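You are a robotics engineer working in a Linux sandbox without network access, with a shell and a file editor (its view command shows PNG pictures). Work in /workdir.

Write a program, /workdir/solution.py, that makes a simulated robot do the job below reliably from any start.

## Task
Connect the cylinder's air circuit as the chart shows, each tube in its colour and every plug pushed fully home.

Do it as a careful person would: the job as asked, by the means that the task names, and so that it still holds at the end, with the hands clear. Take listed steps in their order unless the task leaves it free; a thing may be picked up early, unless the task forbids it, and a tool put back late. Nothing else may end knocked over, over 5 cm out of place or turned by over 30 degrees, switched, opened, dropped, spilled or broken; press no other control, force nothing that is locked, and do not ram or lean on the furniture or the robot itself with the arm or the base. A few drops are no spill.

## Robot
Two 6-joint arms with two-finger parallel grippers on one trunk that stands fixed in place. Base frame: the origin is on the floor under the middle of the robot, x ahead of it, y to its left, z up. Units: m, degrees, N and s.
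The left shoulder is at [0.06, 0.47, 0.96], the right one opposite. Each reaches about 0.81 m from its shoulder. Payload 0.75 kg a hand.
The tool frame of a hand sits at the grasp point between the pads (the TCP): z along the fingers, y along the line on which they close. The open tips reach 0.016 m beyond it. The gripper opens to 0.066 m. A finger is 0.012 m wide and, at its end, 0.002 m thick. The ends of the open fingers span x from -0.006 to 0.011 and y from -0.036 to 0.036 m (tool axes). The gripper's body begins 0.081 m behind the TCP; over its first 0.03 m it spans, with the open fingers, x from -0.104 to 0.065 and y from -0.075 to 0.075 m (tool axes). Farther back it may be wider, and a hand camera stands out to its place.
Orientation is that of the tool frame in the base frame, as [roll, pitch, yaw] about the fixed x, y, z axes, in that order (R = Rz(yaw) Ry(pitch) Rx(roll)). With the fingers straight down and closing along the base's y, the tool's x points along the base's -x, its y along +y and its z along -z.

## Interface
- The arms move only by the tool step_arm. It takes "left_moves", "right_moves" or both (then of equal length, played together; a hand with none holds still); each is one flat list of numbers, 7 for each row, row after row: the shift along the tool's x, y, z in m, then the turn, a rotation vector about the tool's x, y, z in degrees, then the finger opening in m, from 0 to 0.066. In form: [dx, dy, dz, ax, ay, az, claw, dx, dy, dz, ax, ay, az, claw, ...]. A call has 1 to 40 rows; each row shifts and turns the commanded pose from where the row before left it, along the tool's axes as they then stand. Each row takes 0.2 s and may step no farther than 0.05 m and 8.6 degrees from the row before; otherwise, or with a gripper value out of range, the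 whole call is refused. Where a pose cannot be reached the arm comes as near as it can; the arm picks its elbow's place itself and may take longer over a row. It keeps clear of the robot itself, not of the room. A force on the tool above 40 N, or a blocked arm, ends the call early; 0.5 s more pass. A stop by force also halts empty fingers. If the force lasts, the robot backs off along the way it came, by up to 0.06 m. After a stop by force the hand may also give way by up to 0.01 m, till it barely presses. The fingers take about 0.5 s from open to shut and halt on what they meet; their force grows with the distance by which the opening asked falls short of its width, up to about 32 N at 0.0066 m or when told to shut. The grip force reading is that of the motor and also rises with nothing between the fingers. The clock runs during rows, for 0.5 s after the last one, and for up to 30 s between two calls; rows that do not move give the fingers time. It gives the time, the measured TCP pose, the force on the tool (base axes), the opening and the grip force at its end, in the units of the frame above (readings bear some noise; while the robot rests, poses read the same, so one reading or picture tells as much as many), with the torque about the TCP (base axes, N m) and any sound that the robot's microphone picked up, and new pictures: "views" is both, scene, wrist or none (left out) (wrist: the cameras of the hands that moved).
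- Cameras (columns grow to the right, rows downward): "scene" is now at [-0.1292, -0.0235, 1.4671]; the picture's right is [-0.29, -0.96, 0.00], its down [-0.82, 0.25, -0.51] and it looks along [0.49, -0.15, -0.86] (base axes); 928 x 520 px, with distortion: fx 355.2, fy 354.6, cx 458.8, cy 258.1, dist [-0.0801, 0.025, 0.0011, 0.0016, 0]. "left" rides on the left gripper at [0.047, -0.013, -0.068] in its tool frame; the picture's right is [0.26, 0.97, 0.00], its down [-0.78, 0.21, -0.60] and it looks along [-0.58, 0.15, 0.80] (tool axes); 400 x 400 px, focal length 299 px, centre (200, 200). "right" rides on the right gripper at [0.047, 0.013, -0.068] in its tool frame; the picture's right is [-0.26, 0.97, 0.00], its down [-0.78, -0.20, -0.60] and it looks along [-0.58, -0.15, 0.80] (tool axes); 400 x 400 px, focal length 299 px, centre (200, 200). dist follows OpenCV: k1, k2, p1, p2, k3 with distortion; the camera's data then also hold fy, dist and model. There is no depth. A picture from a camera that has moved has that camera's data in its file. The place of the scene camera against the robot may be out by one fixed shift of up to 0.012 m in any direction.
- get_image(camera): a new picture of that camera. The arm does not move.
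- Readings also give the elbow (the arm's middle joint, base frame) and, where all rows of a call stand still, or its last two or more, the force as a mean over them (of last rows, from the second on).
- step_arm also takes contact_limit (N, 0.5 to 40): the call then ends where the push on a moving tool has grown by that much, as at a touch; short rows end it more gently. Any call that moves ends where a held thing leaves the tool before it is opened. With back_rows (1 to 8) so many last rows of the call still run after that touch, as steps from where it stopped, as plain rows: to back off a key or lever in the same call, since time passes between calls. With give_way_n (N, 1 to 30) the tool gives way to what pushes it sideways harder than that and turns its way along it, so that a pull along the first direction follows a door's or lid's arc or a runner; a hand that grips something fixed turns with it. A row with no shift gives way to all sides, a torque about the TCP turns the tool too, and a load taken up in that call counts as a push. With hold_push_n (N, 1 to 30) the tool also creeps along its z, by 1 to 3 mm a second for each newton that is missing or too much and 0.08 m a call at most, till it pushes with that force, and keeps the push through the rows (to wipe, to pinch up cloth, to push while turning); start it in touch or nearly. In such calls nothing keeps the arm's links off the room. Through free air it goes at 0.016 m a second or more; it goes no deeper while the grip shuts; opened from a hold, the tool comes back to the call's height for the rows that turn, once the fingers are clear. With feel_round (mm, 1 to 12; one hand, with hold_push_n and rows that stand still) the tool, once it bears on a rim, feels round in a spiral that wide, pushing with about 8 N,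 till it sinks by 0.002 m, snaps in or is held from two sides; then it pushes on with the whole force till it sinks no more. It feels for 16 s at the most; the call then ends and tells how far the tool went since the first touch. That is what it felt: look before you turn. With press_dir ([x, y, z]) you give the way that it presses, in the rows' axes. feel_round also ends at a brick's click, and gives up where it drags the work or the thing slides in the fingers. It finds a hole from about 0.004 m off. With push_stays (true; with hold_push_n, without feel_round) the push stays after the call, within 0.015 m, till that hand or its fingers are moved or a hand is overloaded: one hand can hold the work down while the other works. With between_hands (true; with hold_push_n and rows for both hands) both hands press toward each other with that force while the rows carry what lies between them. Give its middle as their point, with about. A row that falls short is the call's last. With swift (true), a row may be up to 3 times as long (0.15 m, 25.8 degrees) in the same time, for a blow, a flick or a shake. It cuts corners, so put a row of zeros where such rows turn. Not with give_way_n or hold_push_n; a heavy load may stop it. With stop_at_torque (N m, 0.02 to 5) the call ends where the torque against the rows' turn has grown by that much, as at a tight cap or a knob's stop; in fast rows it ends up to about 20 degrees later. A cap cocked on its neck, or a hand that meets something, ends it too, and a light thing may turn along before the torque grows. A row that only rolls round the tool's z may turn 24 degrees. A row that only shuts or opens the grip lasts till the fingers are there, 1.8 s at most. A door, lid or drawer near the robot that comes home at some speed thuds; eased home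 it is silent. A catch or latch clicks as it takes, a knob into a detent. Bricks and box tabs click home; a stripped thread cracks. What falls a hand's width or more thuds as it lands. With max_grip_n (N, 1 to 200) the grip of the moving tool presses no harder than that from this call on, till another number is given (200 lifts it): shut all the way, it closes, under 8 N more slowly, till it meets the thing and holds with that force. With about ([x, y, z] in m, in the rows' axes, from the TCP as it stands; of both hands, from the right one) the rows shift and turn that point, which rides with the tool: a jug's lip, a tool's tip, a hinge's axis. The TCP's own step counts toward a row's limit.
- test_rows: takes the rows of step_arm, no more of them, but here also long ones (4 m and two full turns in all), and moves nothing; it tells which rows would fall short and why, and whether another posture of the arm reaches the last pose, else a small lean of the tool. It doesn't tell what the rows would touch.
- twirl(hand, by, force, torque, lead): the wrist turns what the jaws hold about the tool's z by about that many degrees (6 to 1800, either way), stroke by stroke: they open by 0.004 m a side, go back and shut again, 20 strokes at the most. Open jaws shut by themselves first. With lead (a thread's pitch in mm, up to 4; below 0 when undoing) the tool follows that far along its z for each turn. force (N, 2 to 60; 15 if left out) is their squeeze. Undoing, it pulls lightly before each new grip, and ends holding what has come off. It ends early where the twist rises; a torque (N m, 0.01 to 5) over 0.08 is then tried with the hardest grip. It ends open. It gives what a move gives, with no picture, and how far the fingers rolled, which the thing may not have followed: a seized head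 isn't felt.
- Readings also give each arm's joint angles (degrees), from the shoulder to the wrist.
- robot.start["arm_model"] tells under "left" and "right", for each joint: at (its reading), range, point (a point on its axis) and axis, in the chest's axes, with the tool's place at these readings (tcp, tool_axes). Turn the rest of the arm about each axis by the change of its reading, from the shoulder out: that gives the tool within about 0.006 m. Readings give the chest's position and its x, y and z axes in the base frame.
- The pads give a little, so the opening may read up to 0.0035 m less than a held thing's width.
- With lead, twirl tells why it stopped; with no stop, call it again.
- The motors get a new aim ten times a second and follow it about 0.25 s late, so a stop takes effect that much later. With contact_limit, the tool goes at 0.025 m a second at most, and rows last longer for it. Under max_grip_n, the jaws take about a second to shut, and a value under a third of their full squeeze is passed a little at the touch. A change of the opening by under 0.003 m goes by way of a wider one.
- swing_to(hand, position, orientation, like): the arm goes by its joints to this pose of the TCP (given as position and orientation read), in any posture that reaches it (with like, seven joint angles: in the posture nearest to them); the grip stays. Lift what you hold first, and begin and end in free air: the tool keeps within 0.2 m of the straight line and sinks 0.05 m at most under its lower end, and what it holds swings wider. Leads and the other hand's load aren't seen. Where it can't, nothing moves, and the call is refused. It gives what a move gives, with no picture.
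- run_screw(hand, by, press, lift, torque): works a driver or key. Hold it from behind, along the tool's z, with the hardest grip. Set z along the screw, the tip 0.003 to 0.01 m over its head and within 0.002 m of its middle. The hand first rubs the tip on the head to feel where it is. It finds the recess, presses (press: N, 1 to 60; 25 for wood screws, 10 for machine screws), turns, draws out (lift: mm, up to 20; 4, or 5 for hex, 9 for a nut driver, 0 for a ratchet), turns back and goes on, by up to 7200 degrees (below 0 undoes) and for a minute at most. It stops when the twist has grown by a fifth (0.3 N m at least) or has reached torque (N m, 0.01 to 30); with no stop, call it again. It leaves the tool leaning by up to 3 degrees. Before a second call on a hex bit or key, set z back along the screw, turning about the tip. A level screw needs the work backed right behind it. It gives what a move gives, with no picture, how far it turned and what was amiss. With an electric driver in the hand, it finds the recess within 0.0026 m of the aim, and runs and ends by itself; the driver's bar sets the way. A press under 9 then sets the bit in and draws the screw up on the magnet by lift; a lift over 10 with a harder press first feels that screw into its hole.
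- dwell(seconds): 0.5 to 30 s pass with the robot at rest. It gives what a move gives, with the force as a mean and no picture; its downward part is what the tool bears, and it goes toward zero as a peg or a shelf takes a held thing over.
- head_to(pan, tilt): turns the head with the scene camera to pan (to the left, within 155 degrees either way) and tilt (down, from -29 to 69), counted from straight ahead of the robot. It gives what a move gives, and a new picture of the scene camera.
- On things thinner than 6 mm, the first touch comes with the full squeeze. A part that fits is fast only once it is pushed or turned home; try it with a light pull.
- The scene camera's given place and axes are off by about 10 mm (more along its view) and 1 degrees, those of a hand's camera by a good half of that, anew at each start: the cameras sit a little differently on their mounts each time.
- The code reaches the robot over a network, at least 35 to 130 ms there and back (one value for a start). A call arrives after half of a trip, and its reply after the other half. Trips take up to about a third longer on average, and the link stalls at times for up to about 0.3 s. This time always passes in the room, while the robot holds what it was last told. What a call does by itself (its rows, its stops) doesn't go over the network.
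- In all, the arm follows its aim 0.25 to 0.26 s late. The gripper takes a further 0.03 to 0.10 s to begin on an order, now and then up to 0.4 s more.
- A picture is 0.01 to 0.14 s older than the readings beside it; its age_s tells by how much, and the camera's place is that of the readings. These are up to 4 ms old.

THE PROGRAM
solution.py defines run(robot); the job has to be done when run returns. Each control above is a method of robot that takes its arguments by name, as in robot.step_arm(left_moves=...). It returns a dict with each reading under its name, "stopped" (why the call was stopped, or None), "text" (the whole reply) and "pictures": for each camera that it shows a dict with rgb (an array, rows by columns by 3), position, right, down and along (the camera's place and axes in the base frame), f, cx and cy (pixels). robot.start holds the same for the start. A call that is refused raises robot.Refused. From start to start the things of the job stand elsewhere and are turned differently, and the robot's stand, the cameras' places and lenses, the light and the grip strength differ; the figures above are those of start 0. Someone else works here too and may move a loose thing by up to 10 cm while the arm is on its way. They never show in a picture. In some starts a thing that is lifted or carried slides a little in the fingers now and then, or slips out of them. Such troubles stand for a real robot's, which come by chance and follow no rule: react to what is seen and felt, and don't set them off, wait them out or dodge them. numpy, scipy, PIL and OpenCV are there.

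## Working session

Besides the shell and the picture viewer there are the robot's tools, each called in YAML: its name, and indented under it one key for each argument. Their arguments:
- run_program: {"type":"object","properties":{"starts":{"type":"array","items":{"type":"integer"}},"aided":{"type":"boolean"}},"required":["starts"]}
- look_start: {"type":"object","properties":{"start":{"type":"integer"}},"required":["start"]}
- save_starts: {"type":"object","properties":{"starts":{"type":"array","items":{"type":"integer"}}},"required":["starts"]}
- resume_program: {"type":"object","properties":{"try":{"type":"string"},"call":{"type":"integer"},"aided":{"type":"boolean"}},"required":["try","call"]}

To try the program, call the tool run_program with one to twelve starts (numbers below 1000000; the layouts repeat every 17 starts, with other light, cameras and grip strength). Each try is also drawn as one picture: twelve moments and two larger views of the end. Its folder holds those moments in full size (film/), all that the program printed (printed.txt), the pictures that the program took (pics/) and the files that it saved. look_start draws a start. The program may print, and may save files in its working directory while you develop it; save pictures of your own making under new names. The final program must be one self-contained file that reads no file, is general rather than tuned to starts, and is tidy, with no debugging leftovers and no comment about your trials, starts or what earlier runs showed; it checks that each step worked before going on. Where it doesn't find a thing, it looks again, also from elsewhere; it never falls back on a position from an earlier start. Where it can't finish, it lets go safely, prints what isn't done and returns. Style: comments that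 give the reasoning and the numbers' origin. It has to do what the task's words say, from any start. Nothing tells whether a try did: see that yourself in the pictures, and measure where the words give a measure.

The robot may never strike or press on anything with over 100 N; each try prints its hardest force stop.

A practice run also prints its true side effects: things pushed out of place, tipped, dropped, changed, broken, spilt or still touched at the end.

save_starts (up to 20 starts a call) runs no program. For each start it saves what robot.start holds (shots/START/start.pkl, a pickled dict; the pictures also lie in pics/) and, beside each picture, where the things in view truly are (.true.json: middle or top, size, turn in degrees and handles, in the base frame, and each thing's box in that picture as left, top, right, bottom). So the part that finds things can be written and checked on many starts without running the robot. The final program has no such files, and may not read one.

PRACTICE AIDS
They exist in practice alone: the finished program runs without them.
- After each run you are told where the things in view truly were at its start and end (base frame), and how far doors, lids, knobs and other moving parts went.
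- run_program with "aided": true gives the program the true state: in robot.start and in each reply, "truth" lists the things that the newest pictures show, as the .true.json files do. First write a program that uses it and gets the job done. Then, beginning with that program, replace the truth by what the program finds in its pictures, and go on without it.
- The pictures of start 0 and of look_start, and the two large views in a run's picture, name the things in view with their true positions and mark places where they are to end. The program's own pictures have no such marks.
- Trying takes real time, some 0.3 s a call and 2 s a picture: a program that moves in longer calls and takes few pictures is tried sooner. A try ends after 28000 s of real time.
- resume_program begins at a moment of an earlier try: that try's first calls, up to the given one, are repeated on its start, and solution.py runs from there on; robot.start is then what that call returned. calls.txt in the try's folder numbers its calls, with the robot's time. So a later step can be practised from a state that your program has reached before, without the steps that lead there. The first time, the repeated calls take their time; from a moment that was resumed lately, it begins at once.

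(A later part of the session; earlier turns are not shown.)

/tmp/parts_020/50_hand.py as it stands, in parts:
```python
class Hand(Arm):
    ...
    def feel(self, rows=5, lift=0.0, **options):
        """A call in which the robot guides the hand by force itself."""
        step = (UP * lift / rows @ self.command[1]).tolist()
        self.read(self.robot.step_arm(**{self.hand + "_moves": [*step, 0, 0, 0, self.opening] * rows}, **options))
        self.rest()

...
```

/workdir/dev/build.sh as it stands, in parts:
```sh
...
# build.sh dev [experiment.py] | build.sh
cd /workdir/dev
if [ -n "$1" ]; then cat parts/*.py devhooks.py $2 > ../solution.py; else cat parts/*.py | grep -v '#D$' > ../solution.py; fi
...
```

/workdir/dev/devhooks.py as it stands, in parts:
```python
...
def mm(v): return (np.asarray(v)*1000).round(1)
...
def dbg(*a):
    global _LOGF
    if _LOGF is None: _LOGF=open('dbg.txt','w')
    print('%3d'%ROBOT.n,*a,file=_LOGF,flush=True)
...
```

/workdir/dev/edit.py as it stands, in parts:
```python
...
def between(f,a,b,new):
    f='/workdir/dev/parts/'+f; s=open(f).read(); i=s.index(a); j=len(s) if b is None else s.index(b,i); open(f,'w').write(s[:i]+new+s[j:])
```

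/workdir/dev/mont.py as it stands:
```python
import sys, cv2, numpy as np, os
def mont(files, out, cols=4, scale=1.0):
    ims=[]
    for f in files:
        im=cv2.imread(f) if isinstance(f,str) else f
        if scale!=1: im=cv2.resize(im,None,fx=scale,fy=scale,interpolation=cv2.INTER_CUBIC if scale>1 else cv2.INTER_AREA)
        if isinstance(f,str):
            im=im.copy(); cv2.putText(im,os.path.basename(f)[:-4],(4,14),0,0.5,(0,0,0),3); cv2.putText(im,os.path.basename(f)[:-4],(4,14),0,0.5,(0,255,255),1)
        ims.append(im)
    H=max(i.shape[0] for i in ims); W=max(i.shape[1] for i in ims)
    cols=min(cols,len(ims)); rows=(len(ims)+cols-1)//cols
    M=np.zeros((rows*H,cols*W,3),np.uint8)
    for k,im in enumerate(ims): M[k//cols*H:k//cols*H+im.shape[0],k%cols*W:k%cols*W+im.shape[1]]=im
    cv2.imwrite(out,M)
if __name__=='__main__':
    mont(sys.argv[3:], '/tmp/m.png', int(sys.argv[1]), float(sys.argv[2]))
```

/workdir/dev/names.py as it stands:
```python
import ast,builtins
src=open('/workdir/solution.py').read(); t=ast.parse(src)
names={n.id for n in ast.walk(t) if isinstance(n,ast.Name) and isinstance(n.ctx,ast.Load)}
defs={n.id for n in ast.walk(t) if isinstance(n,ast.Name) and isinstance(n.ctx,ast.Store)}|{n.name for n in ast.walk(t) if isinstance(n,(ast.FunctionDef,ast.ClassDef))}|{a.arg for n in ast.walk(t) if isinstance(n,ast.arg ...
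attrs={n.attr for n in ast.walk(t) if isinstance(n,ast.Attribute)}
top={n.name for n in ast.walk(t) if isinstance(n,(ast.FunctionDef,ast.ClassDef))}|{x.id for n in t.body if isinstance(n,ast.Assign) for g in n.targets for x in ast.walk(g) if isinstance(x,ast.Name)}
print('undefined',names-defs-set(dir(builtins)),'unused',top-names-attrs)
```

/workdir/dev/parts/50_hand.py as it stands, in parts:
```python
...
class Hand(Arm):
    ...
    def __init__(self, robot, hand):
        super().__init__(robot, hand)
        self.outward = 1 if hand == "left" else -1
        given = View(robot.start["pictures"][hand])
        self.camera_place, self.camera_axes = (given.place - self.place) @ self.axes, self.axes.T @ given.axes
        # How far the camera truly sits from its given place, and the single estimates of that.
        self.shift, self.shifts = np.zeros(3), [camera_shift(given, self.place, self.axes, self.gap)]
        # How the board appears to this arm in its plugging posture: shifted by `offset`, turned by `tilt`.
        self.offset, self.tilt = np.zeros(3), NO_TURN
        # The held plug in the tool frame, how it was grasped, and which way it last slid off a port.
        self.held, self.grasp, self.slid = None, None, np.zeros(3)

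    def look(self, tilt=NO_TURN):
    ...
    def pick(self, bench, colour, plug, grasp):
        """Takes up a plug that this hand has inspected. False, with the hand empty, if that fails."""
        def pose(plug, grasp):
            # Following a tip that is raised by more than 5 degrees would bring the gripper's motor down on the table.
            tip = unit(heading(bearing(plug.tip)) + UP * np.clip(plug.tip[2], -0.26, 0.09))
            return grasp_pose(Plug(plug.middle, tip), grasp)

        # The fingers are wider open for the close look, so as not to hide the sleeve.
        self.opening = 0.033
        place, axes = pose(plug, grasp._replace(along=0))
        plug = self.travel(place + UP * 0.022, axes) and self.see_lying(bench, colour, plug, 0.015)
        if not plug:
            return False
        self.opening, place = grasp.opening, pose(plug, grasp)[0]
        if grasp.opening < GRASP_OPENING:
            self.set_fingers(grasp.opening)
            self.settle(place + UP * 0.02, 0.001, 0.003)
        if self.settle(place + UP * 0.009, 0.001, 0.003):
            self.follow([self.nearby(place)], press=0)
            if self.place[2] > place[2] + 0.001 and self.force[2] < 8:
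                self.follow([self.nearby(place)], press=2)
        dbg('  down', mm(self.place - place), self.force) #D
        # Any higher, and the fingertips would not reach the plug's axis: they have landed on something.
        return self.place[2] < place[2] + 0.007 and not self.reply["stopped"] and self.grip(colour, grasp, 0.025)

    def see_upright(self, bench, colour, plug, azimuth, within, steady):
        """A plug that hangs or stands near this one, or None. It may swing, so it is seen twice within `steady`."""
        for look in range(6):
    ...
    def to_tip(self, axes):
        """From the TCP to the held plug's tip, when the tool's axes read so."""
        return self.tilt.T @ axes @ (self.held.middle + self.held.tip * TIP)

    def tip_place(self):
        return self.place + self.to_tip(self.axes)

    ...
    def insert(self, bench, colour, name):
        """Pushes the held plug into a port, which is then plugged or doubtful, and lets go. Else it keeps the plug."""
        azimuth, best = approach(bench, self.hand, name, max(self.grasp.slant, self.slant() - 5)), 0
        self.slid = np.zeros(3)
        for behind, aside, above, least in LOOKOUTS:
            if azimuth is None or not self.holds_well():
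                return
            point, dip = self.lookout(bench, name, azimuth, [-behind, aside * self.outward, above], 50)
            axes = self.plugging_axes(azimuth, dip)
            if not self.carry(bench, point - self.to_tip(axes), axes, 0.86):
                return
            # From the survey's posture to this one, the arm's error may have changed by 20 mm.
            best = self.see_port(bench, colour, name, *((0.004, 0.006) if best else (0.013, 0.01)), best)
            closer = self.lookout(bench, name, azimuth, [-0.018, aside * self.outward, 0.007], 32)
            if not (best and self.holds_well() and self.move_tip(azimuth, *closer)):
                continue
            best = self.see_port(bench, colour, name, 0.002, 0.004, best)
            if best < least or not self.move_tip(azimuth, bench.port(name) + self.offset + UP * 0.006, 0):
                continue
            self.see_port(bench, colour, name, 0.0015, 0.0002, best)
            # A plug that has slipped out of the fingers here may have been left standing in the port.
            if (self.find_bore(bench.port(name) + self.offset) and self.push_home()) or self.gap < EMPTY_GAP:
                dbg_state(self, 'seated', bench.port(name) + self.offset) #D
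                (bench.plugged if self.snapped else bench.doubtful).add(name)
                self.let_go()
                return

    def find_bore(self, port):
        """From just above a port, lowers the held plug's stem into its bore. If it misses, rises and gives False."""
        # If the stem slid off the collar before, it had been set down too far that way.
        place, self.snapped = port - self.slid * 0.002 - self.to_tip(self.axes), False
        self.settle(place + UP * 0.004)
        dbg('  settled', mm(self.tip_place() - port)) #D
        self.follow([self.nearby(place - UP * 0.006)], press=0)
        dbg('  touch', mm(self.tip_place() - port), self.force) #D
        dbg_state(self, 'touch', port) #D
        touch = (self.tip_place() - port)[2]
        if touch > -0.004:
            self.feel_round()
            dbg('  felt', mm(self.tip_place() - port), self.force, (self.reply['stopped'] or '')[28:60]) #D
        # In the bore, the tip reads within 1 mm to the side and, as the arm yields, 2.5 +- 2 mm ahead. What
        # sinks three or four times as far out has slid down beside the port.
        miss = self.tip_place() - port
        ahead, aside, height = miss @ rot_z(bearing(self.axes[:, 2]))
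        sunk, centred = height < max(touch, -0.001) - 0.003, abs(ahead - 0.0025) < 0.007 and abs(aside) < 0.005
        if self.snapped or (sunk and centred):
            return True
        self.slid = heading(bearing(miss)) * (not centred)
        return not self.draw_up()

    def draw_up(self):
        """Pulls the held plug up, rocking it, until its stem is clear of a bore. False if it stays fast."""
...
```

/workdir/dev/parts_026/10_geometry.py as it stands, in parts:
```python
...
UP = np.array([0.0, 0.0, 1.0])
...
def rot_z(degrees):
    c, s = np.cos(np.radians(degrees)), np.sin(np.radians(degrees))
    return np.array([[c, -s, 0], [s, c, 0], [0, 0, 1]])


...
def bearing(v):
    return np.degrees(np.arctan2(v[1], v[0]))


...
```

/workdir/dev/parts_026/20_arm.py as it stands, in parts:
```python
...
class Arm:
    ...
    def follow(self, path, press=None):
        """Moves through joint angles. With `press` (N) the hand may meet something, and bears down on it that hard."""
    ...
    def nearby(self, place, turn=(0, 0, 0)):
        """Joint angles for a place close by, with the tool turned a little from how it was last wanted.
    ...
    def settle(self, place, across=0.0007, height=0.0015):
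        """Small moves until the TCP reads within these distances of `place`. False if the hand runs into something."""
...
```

```bash
cd /workdir; ls runs/027_start129/*.jpg | sed 's/.*\///' | tr '\n' ' ' | cut -c1-1500; sed -n '/MOVE red/,$p' runs/027_start129/dbg.txt | awk '$1>95 && $1<215' | cut -c1-150 | grep -v shift
```

```text
d016_survey.jpg d030_survey.jpg d034_scene_blue.jpg d034_scene_red.jpg d034_scene_yellow.jpg d036_near.jpg d038_near.jpg d049_near.jpg d051_near.jpg d053_near.jpg d055_near.jpg d057_near.jpg d059_near.jpg d076_portR.jpg d078_portR.jpg d080_portR.jpg d099_scene_blue.jpg d099_scene_red.jpg d099_scene_yellow.jpg d101_near.jpg d103_near.jpg d110_portM2.jpg d112_portM2.jpg d114_portM2.jpg d133_portM2.jpg d135_portM2.jpg d137_portM2.jpg d157_portM2.jpg d159_portM2.jpg d161_portM2.jpg d177_portM2.jpg d186_scene_blue.jpg d186_scene_red.jpg d186_scene_yellow.jpg d188_near.jpg d190_near.jpg d202_portM2.jpg d204_portM2.jpg d206_portM2.jpg d219_scene_blue.jpg d219_scene_red.jpg d219_scene_yellow.jpg d221_near.jpg d223_near.jpg d228_notheld.jpg d234_scene_blue.jpg d234_scene_red.jpg d234_scene_yellow.jpg d236_near.jpg d238_near.jpg d253_portC.jpg d255_portC.jpg d257_portC.jpg d272_scene_blue.jpg d272_scene_red.jpg d272_scene_yellow.jpg d274_near.jpg d276_near.jpg d284_portM4.jpg d286_portM4.jpg d288_portM4.jpg d306_scene_blue.jpg d306_scene_red.jpg d306_scene_yellow.jpg d308_near.jpg d310_near.jpg d319_near.jpg d321_near.jpg d323_near.jpg d325_near.jpg d327_near.jpg d329_near.jpg d347_portP2.jpg d349_portP2.jpg d351_portP2.jpg d369_scene_blue.jpg d369_scene_red.jpg d369_scene_yellow.jpg d371_near.jpg d373_near.jpg d380_portM14.jpg d382_portM14.jpg d384_portM14.jpg d403_portM14.jpg d405_portM14.jpg d407_portM14.jpg d421_portM14.jpg d423_portM14.jpg d425_portM14.jpg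 d440_portM14.jpg d442_po
 99 chart 0.41 [252.  52. -51.] -12 M14 0.00 M1 0.22 M4 0.00 M2 0.01 C 0.00 R* 0.77 P2 0.00 P1 0.15 B 0.31 A 0.30
 99   loose 0.0 (-12,-281)  0; 0.0 (155,334) L 30; 0.0 (201,310) L 30; 24.7 (115,-88)  0;
 99 scene red 0.0 (-12,-281) 170; 24.7 (115,-88) 10;
 99 MOVE red plug in right M2 0.6 ('right', 58, False, 0, 0, 0, 0.026, 0.003) [ -12.5 -281.5  -44.7] None
101   near 1.19 0.43 [-4.6 -0.8  2. ] yaw 170->177 pitch -19
101   grasp ('right', 58, False, 0, 0, 0, 0.026, 0.003)
103   near 1.28 0.54 [ 0.9  0.2 -0. ] yaw 177->178 pitch -18
105   down [0.3 0.2 0.6] [-2.2 -0.4  1.6]
108   held 0.46 gap 0.0115 ahead 3.5 deep 5.3 y -0.3 slant 60 side 3
110   held 0.48 gap 0.0115 ahead 3.4 deep 5.4 y -0.3 slant 59 side 3
110   port M2 0.49 [ 0.9  0.4 -0.4] tip [-16.5 -33.4  25.6] tilt [-7.5 -3.2]
112   held 0.45 gap 0.0115 ahead 3.4 deep 5.5 y -0.3 slant 59 side 3
112   port M2 0.28 [-2.  -0.4 -0.4] tip [ -3.7 -21.1   6.7] tilt [-1.  -0.7]
114   held 0.44 gap 0.0115 ahead 3.5 deep 4.9 y -0.8 slant 59 side 1
114   port M2 0.22 [-0.2 -0.1 -0.6] tip [1.8 0.5 4. ] tilt [ 1.3 -1.4]
119   settled [-0.5  0.   3.7]
120   touch [ 1.4  1.1 -0.2] [-3.4 -2.5  2.8]
122   felt [ 0.3  0.5 -6.4] [-3.3 -2.7  3.3] ): it sank and bears again, or i
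123   bear 9 0 [-0.1 -0.2 -0.3] [ 2.  -1.4  8.5]
124   bear 12 0 [ 0.1 -0.6 -2.3] [-4.   0.1 16.4]
125   bear 12 9 [ 2.  -0.9 -3.7] [-2.4  0.7 18.8]
126   bear 15 9 [ 4.  -0.8 -4.3] [ 0.9  0.4 18.2]
127   bear 18 9 [ 5.2 -1.  -4.7] [-4.8  0.1 22.4]
128   pull 3 0.8 [-9.3  1.3 -4.2]
129   pull 6 1.2 [ 3.7 -1.  -5.9]
130   pull 9 25.9 [ 0.3 -0.  -3.3]
133   held 0.49 gap 0.0115 ahead 2.6 deep 7.2 y -0.2 slant 71 side 2
133   port M2 0.55 [-2.7  0.2  2.5] tip [-46.7 -20.2  29.1] tilt [-11.5  -8.2]
135   held 0.52 gap 0.0115 ahead 1.6 deep 8.4 y -0.1 slant 66 side -0
135   port M2 0.43 [-0.1  1.5 -0.2] tip [-19.7  -1.5  14.3] tilt [5.3 2.1]
137   held 0.52 gap 0.0115 ahead 2.0 deep 8.2 y -0.1 slant 68 side 0
137   port M2 0.30 [ 0.8 -1.  -0.4] tip [-1.7  0.5  3.6] tilt [-2.5 -1.4]
142   settled [-0.2 -1.9  3.1]
143   touch [ 0.4  0.8 -0.9] [-3.2 -2.   2.2]
145   felt [ -0.2  -0.8 -11. ] [ 5.4 12.1  6.9] 
146   bear 9 0 [0.5 0.7 0. ] [-2.1  2.3  9.5]
147   bear 12 0 [ 0.3  1.2 -0.9] [-8.6 -0.1 17.1]
148   bear 12 9 [ 1.1  1.4 -1.3] [-5.1 -0.2 19.6]
149   bear 15 9 [ 2.2  1.4 -1.5] [-3.7 -0.3 20.4]
150   bear 18 9 [ 3.6  1.4 -1.7] [-8.  -0.4 24.2]
151   pull 3 1.4 [-9.3  0.7 -4.5]
152   pull 6 1.8 [ 5.8  0.1 -4.9]
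153   pull 9 28.4 [ 2.5 -0.3 -2.4]
157   held 0.31 gap 0.0115 ahead -0.6 deep 8.6 y -0.5 slant 70 side -2
157   port M2 0.38 [ 5.2 -0.1 -1.8] tip [-13.7 -39.   12.1] tilt [-13.8 -15.1]
159   held 0.44 gap 0.0115 ahead 0.1 deep 7.9 y -0.6 slant 74 side -1
159   port M2 0.45 [-2.2  1.5 -1.6] tip [  4.8 -28.3   9.7] tilt [-2.7 -2.1]
161   held 0.38 gap 0.0115 ahead 0.0 deep 8.9 y 0.0 slant 73 side 3
161   port M2 0.20 [-0.6  0.8 -0.3] tip [-2.  -0.9  5.5] tilt [-2.7  2.7]
163   settled [ 0.1 -0.4  2.6]
164   touch [1.7 1.  0.9] [-3.  -2.8  4.3]
166   felt [-1.   1.  -7.4] [-2.6 -1.7  2.6] ): it sank and bears again, or i
167   bear 9 0 [ 0.   0.  -0.2] [-0.4  0.  10.3]
168   bear 12 0 [-0.3  0.6 -1.4] [ 2.1 -0.1 13.9]
169   bear 12 9 [ 2.3  0.2 -2.6] [-0.6 -0.2 16.7]
170   bear 15 9 [ 3.2  0.1 -2.9] [-5.7 -0.2 18.6]
171   bear 18 9 [ 3.1  0.1 -3.2] [-9.9  3.3 24.7]
172   pull 3 0.8 [-12.5   3.2  -1.1]
173   pull 6 1.6 [ 0.7 -1.3 -4.2]
174   pull 9 23.7 [ 2.6 -1.3 -2.9]
177   held 0.45 gap 0.0115 ahead 0.4 deep 9.0 y -0.1 slant 80 side 0
177   port M2 0.60 [1.4 0.6 1.4] tip [-37.5 -37.9  34. ] tilt [-18.  -16.1]
177   put down (array([ -74.5, -231. ]), -155) 0.0115
186 chart 0.41 [252.  52. -51.] -12 M14 0.00 M1 0.22 M4 0.00 M2 0.37 C 0.00 R* 0.79 P2 0.00 P1 0.15 B 0.30 A 0.31
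186   loose 0.0 (-71,-223)  8; 0.0 (155,334) L 30; 0.0 (201,310) L 30; 13.9 (212,-53)  0; 28.9 (114,-84)  0; 30.8 (68,-92)  0;
186 scene red 0.0 (-71,-223) 170; 13.9 (212,-53) -170; 28.9 (114,-84) 0; 30.8 (68,-92) -170;
186 MOVE red plug in right M2 0.0 ('right', 55, False, 0, 0, 0, 0.026, 0.003) [ -71.7 -223.7  -44.7] None
188   near 1.29 0.50 [-3.3 -1.3 -0.9] yaw 170->168 pitch 5
188   grasp ('right', 55, False, 0, 0, 0, 0.026, 0.003)
190   near 1.27 0.55 [-0.5  0.7 -0.5] yaw 168->168 pitch 5
197   down [0.3 0.3 0.3] [-6.4 -1.9  2.5]
200   held 0.52 gap 0.0115 ahead 2.2 deep 5.8 y 0.0 slant 54 side 1
202   held 0.38 gap 0.0115 ahead 2.9 deep -1.2 y -1.8 slant 62 side -1
202   port M2 0.45 [ 2.3  1.8 -1.9] tip [-14.6 -34.2  25.8] tilt [-4.9 -5. ]
204   held 0.41 gap 0.0115 ahead 2.6 deep 2.8 y -0.4 slant 58 side 3
204   port M2 0.49 [-2.  -0.9  1. ] tip [ -5.2 -20.2   5.4] tilt [-0.3  3.9]
206   held 0.46 gap 0.0115 ahead 1.9 deep 5.2 y 0.0 slant 57 side 1
206   port M2 0.40 [ 0.1 -0.1 -0.3] tip [-0.2 -0.5  4.2] tilt [2.3 0.7]
206   settled [-0.2 -0.4  4.2]
207   touch [ 1.4  1.7 -0.3] [-6.7 -6.7  7.3]
209   felt [ 0.5  1.4 -6.5] [-1.9 -2.1  2.3] ): it sank and bears again, or i
210   bear 9 0 [ 0.1  0.1 -1.2] [ 1.2 -0.1 10.2]
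211    heard: snap
211   bear 12 0 [ 0.1 -0.1 -6.1] [ 2.3 -0.3 10.8]
```

```bash
cd /workdir/runs/027_start129; python3 ../../dev/mont.py 4 1 d110_portM2.jpg d112_portM2.jpg d114_portM2.jpg d133_portM2.jpg d137_portM2.jpg d202_portM2.jpg d204_portM2.jpg d206_portM2.jpg; ls film | head -20
```

```text
00_0s.png
01_51s.png
02_100s.png
03_167s.png
04_271s.png
05_361s.png
06_508s.png
07_664s.png
08_798s.png
09_972s.png
10_1055s.png
11_1236s.png
```

View /tmp/m.png

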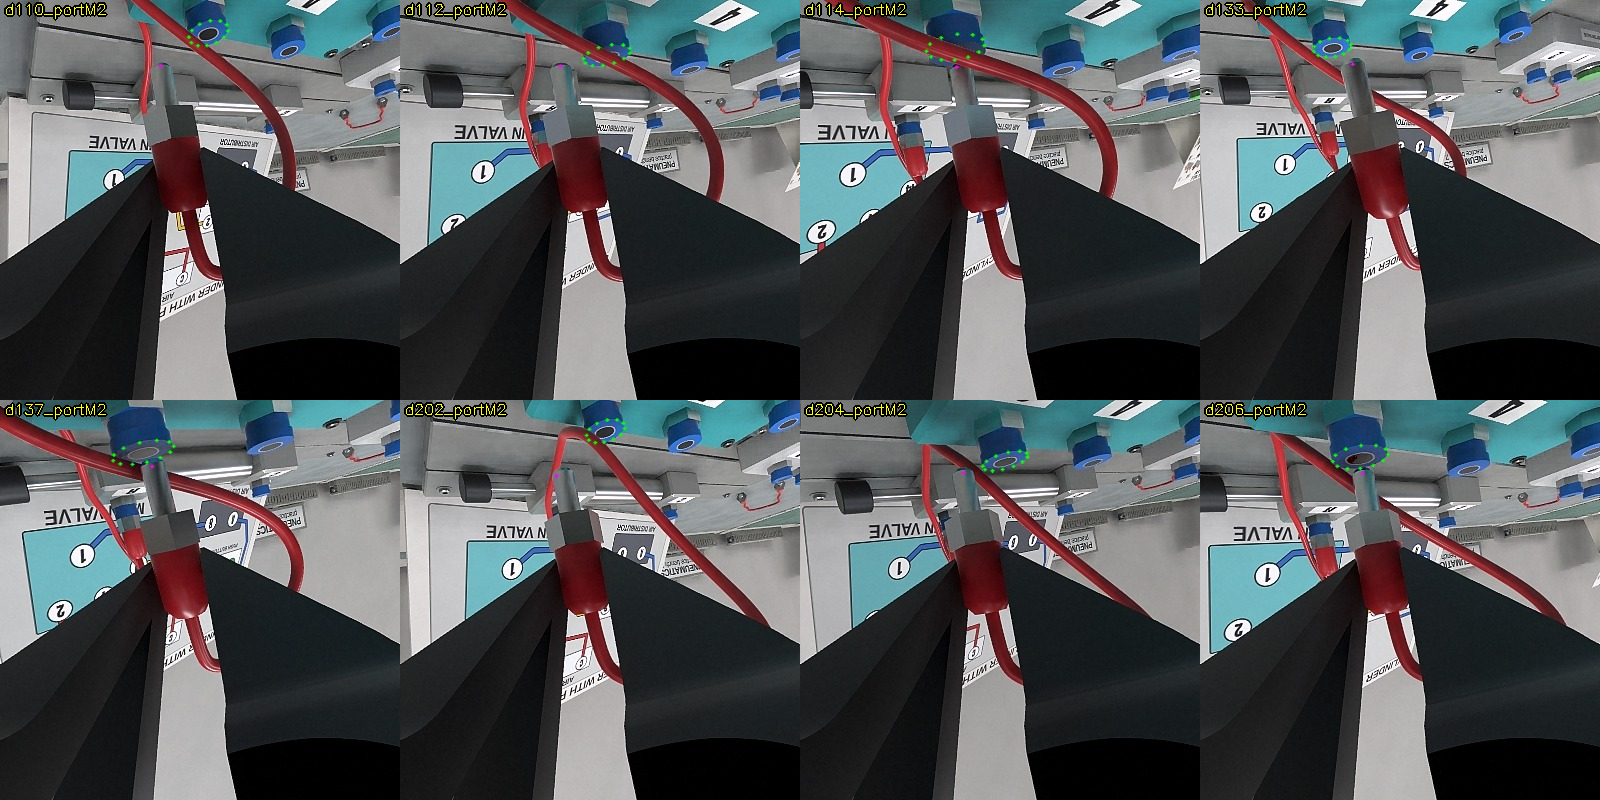

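```bash
cd /workdir; grep -n -B8 -A8 '!!' runs/027_start127/dbg.txt | grep -v shift | cut -c1-260; cat runs/02[567]_start*/dbg.txt | grep ' down \[' | python3 -c "
import sys,re,numpy as np
R=[[float(x) for m in re.findall(r'\[(.*?)\]',l) for x in m.split()] for l in sys.stdin]
R=np.array(R); print(len(R)); print(np.histogram(R[:,5],bins=[-20,0,2,4,6,8,10,12,15,20,50])); print(R[R[:,5]>8])"
```

```text
15- 34 scene red 0.0 (47,305) -100; 0.0 (98,292) -100; 0.0 (180,272) -109; 0.0 (226,248) -109; 10.5 (86,479) 180; 13.5 (235,439) 40;
16- 34 MOVE red hand over right R 5.0 ('left', 65, False, 0, 0, 0, 0.026, 0.003) [ 47.4 305.2 -44.7] (array([  34. , -342.3]), -110)
18- 36   near 1.27 0.45 [-11.8   2.6  -9.3] yaw -100->-107 pitch 0
19- 36   grasp ('left', 65, False, 0, 0, 0, 0.026, 0.003)
21- 38   near 1.31 0.46 [-0.8 -3.9  1.5] yaw -107->-106 pitch -0
22- 41   down [ 0.1 -0.1  2.1] [-6.9  6.4 13.3]
23: 42 !! step_arm t 65.1 stopped: stopped in row 1 (left hand): the force on the tool passed its limit at 40 N (the readings are from after the stop); the commanded pose is now the measured one [([0.4206, 0.293, 0.7504], [0.3, -1.1, 0.8], [13.7, 34.7, 0.0, 10
24- 42   missed, gap 0.0203
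25- 48 chart 0.43 [272. 136. -51.] 0 M14 0.00 M1 0.39 M4 0.00 M2 0.00 C 0.00 R 0.00 P2 0.01 P1 0.32 B 0.52 A 0.56
26- 48 scene red 0.0 (43,305) -106; 0.0 (98,292) -100; 0.0 (180,272) -109; 0.0 (228,250) -109; 12.1 (86,479) 180; 13.1 (235,439) 40;
27- 48 MOVE red hand over right M2 5.0 ('left', 65, False, 0, 0, 0, 0.026, 0.003) [ 98.4 292.9 -44.7] (array([ 181. , -356.5]), -60)
29- 50   near 1.25 0.46 [-11.7   2.3  -8.8] yaw -100->-106 pitch 0
30- 50   grasp ('left', 65, False, 0, 0, 0, 0.026, 0.003)
32- 52   near 1.29 0.47 [-1.4 -4.3 -1.3] yaw -106->-106 pitch -0
33- 55   down [1.  0.2 3.8] [-10.8   4.8  11.9]
34: 56 !! step_arm t 92.1 stopped: stopped in row 1 (left hand): the force on the tool passed its limit at 40 N (the readings are from after the stop); the commanded pose is now the measured one [([0.4725, 0.2807, 0.7497], [0.8, -1.1, 2.8], [13.7, 41.3, 0.0, 9
35- 58   held 0.57 gap 0.0116 ahead 4.8 deep 5.6 y -0.0 slant 63 side -1
37- 62   near 1.20 0.51 [ 3.3 48.8 -3.6] yaw -180->-133 pitch -84
39- 64   near 1.32 0.51 [-0.2  0.2  0.2] yaw -133->-133 pitch -84
41- 66   near 1.37 0.54 [ 0.1 -2.7  1.6] yaw -133->-152 pitch -88
261
(array([ 2, 42, 56, 44, 49, 46, 11,  6,  4,  1]), array([-20,   0,   2,   4,   6,   8,  10,  12,  15,  20,  50]))
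[[ -0.9  -0.3   1.5  -5.6  -3.5   9.3]
 [ -2.1   0.3   1.2  -0.4   0.    9.1]
 [  0.2  -0.1   2.2   1.8  -1.4  11.8]
 [  0.9   0.5   1.3  -4.3   3.9   8.4]
 [  0.1   0.2   2.7  -4.1   0.3   8.6]
 [  0.7   0.6   5.5  -5.2  -3.3   9.3]
 [  0.3  -0.    1.1  -1.6   4.6  10.9]
 [  0.8   0.4   1.2   2.2  -0.1  10. ]
 [  1.9  -0.3   1.2   4.   -3.4   8.9]
 [ -0.2   0.8   1.5  -4.9  -4.7   8.3]
 [  0.8   0.7   1.8  -7.6  -2.9   9.3]
 [  0.7  -0.1   1.   -6.6  -3.1   9.1]
 [  1.2  -2.7   6.6  -3.    0.1  12.9]
 [ -0.6  -0.1   1.7  -3.4   1.9   9.1]
 [ -0.3  -0.1   1.8  -7.1  -1.3   8.3]
 [  0.5  -0.6   2.1  -4.8   3.3   9.2]
 [  0.3  -0.9   2.3  -1.    2.3  17. ]
 [  1.1  -0.5   1.4  -3.9  -2.9   8.5]
 [  1.3  -1.    3.1   1.9  -2.8   8.7]
 [ -1.2  -1.2   1.1  -6.1  -4.3  10.6]
 [ -0.1   0.3   1.4  -4.7  -2.2   8.2]
 [ -2.1   1.    2.   -5.7   3.3  19.5]
 [  1.1   0.1   1.5  -6.9  -3.5   9.8]
 [  0.4   0.4   1.   -4.7   4.7   8.7]
 [  1.4  -0.6  11.7  -1.8   2.4  17.5]
 [  0.9  -0.7  12.6  -4.    1.5  15.8]
 [  0.3  -0.8  11.9  -1.    3.1  20.2]
 [  1.5   0.5   1.   -0.6   1.4   9.4]
 [  1.2   0.8   2.2  -5.7   1.5   9.1]
 [ -0.2   0.9   1.3  -4.2   2.1   9.7]
 [  0.9  -0.    2.5   1.1  -2.5  10.8]
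 [ -0.6  -0.9   1.   -5.5  -5.2   8.9]
 [  0.6   0.7   2.6  -6.1   6.6   8.8]
 [  0.6   0.    2.   -5.9   6.7  11.8]
 [  0.6  -0.1   2.9  -7.3   2.7   8.2]
 [  0.3   0.2   4.3  -5.    4.7   8.3]
 [ -1.3  -0.3   0.5  -6.   -2.8   8.7]
 [ -1.7  -1.    1.1  -3.1  -0.4   8.3]
 [  1.5  -0.9   3.5   4.5  -2.1  13.2]
 [  0.2  -0.    0.7  -8.1  -3.4   9.9]
 [  0.1  -0.2   1.3  -2.4   2.2  11.7]
 [  0.    0.5   2.3  -5.6  -3.1   8.9]
 [ -1.7   1.    0.7  -7.    6.8   9.7]
 [  0.5  -0.1   2.   -8.2   3.7   9.4]
 [  0.1   0.1   3.  -10.8   7.2   9.7]
 [ -0.9   0.7   3.1  -8.4   6.8  14.3]
 [  1.2   0.6   4.4  -5.6  -3.5  10.3]
 [ -0.5   0.3   1.6  -3.9  -1.    8.3]
 [ -0.   -0.5   3.    5.4  -3.7  10. ]
 [ -0.2   0.1   0.5  -4.8  -3.    8.8]
 [ -0.4  -0.9   1.2  -5.   -3.4   9.9]
 [ -0.9   1.2   1.   -4.1   4.1   9. ]
 [ -0.2  -0.    2.5   1.7   2.4   8.4]
 [  0.9  -1.2   3.    2.2  -2.8  12.5]
 [  0.1  -0.2   2.   -4.6   2.9   9.5]
 [  0.   -0.5   1.1  -4.1   1.3   9.1]
 [  0.5  -0.1   1.3  -6.7  -2.    9.5]
 [ -0.2  -0.3   2.5  -5.    1.6  11.3]
 [ -2.6  -0.1   1.3  -4.4   2.6   9.7]
 [  0.1  -0.1   2.1  -6.9   6.4  13.3]
 [  1.    0.2   3.8 -10.8   4.8  11.9]
 [ -0.6  -0.7   2.2  -5.4   1.5  13.2]
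 [  1.1   0.6   1.1  -1.5   2.    8.8]
 [ -1.1   0.2   1.6 -12.1   2.8   8.5]
 [ -0.6   0.4   2.  -10.    2.2   8.7]]
```

```bash
cd /workdir/dev; cat > /tmp/e1.py <<'EOF'
import sys; sys.path.insert(0,'/workdir/dev'); from edit import *
f='50_hand.py'
sub(f,'''        # The held plug in the tool frame, how it was grasped, and which way it last slid off a port.
        self.held, self.grasp, self.slid = None, None, np.zeros(3)
''','''        # The held plug in the tool frame, and how it was grasped.
        self.held, self.grasp = None, None
        # The camera judges distance worst. This is how much farther off it puts a port than it is, as found by feel.
        self.overshoot = 0.0
''')
sub(f,'''        self.slid = np.zeros(3)
        for behind''','''        for behind''')
between(f,'''        # If the stem slid off the collar before''','''        self.settle(place + UP * 0.004)''','''        sight = rot_z(bearing(self.axes[:, 2]))
        port = port - sight[:, 0] * self.overshoot
        place, self.snapped = port - self.to_tip(self.axes), False
''')
between(f,'''        miss = self.tip_place() - port
        ahead,''','''        return not self.draw_up()''','''        ahead, aside, height = (self.tip_place() - port) @ sight
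        sunk, centred = height < max(touch, -0.001) - 0.003, abs(ahead - 0.0025) < 0.007 and abs(aside) < 0.005
        if self.snapped or (sunk and centred):
            return True
        # A stem slides off the collar on the side where it was set down. The bore's mouth forgives about 3 mm.
        if not centred:
            self.overshoot = np.clip(self.overshoot + 0.002 * ahead / np.hypot(ahead, aside), -0.003, 0.003)
            dbg('  overshoot', mm(self.overshoot)) #D
''')
sub(f,'''        dbg('  down', mm(self.place - place), self.force) #D
''','''        dbg('  down', mm(self.place - place), self.force) #D
        # Fingers that bear hard on the table would jam as they shut.
        if self.force[2] > 10 and not self.reply["stopped"]:
            self.follow([self.nearby(self.place + UP * 0.001)], press=0)
            dbg('  eased', mm(self.place - place), self.force) #D
''')
EOF
python3 /tmp/e1.py && ./build.sh dev && python3 names.py; grep -n "def find_bore" -A28 parts/50_hand.py
```

```text
undefined set() unused {'snap', 'dbg_scene', 'start_no', 'LOG', 'plugs', 'dump_pics', 'said', 'dbg_touch', 'dbg_seated', '__getattr__', 'M14S'}
361:    def find_bore(self, port):
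362-        """From just above a port, lowers the held plug's stem into its bore. If it misses, rises and gives False."""
363-        sight = rot_z(bearing(self.axes[:, 2]))
364-        port = port - sight[:, 0] * self.overshoot
365-        place, self.snapped = port - self.to_tip(self.axes), False
366-        self.settle(place + UP * 0.004)
367-        dbg('  settled', mm(self.tip_place() - port)) #D
368-        self.follow([self.nearby(place - UP * 0.006)], press=0)
369-        dbg('  touch', mm(self.tip_place() - port), self.force) #D
370-        dbg_state(self, 'touch', port) #D
371-        touch = (self.tip_place() - port)[2]
372-        if touch > -0.004:
373-            self.feel_round()
374-            dbg('  felt', mm(self.tip_place() - port), self.force, (self.reply['stopped'] or '')[28:60]) #D
375-        # In the bore, the tip reads within 1 mm to the side and, as the arm yields, 2.5 +- 2 mm ahead. What
376-        # sinks three or four times as far out has slid down beside the port.
377-        ahead, aside, height = (self.tip_place() - port) @ sight
378-        sunk, centred = height < max(touch, -0.001) - 0.003, abs(ahead - 0.0025) < 0.007 and abs(aside) < 0.005
379-        if self.snapped or (sunk and centred):
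380-            return True
381-        # A stem slides off the collar on the side where it was set down. The bore's mouth forgives about 3 mm.
382-        if not centred:
383-            self.overshoot = np.clip(self.overshoot + 0.002 * ahead / np.hypot(ahead, aside), -0.003, 0.003)
384-            dbg('  overshoot', mm(self.overshoot)) #D
385-        return not self.draw_up()
386-
387-    def draw_up(self):
388-        """Pulls the held plug up, rocking it, until its stem is clear of a bore. False if it stays fast."""
389-        lever, low = self.to_tip(self.axes), self.place[2]
```

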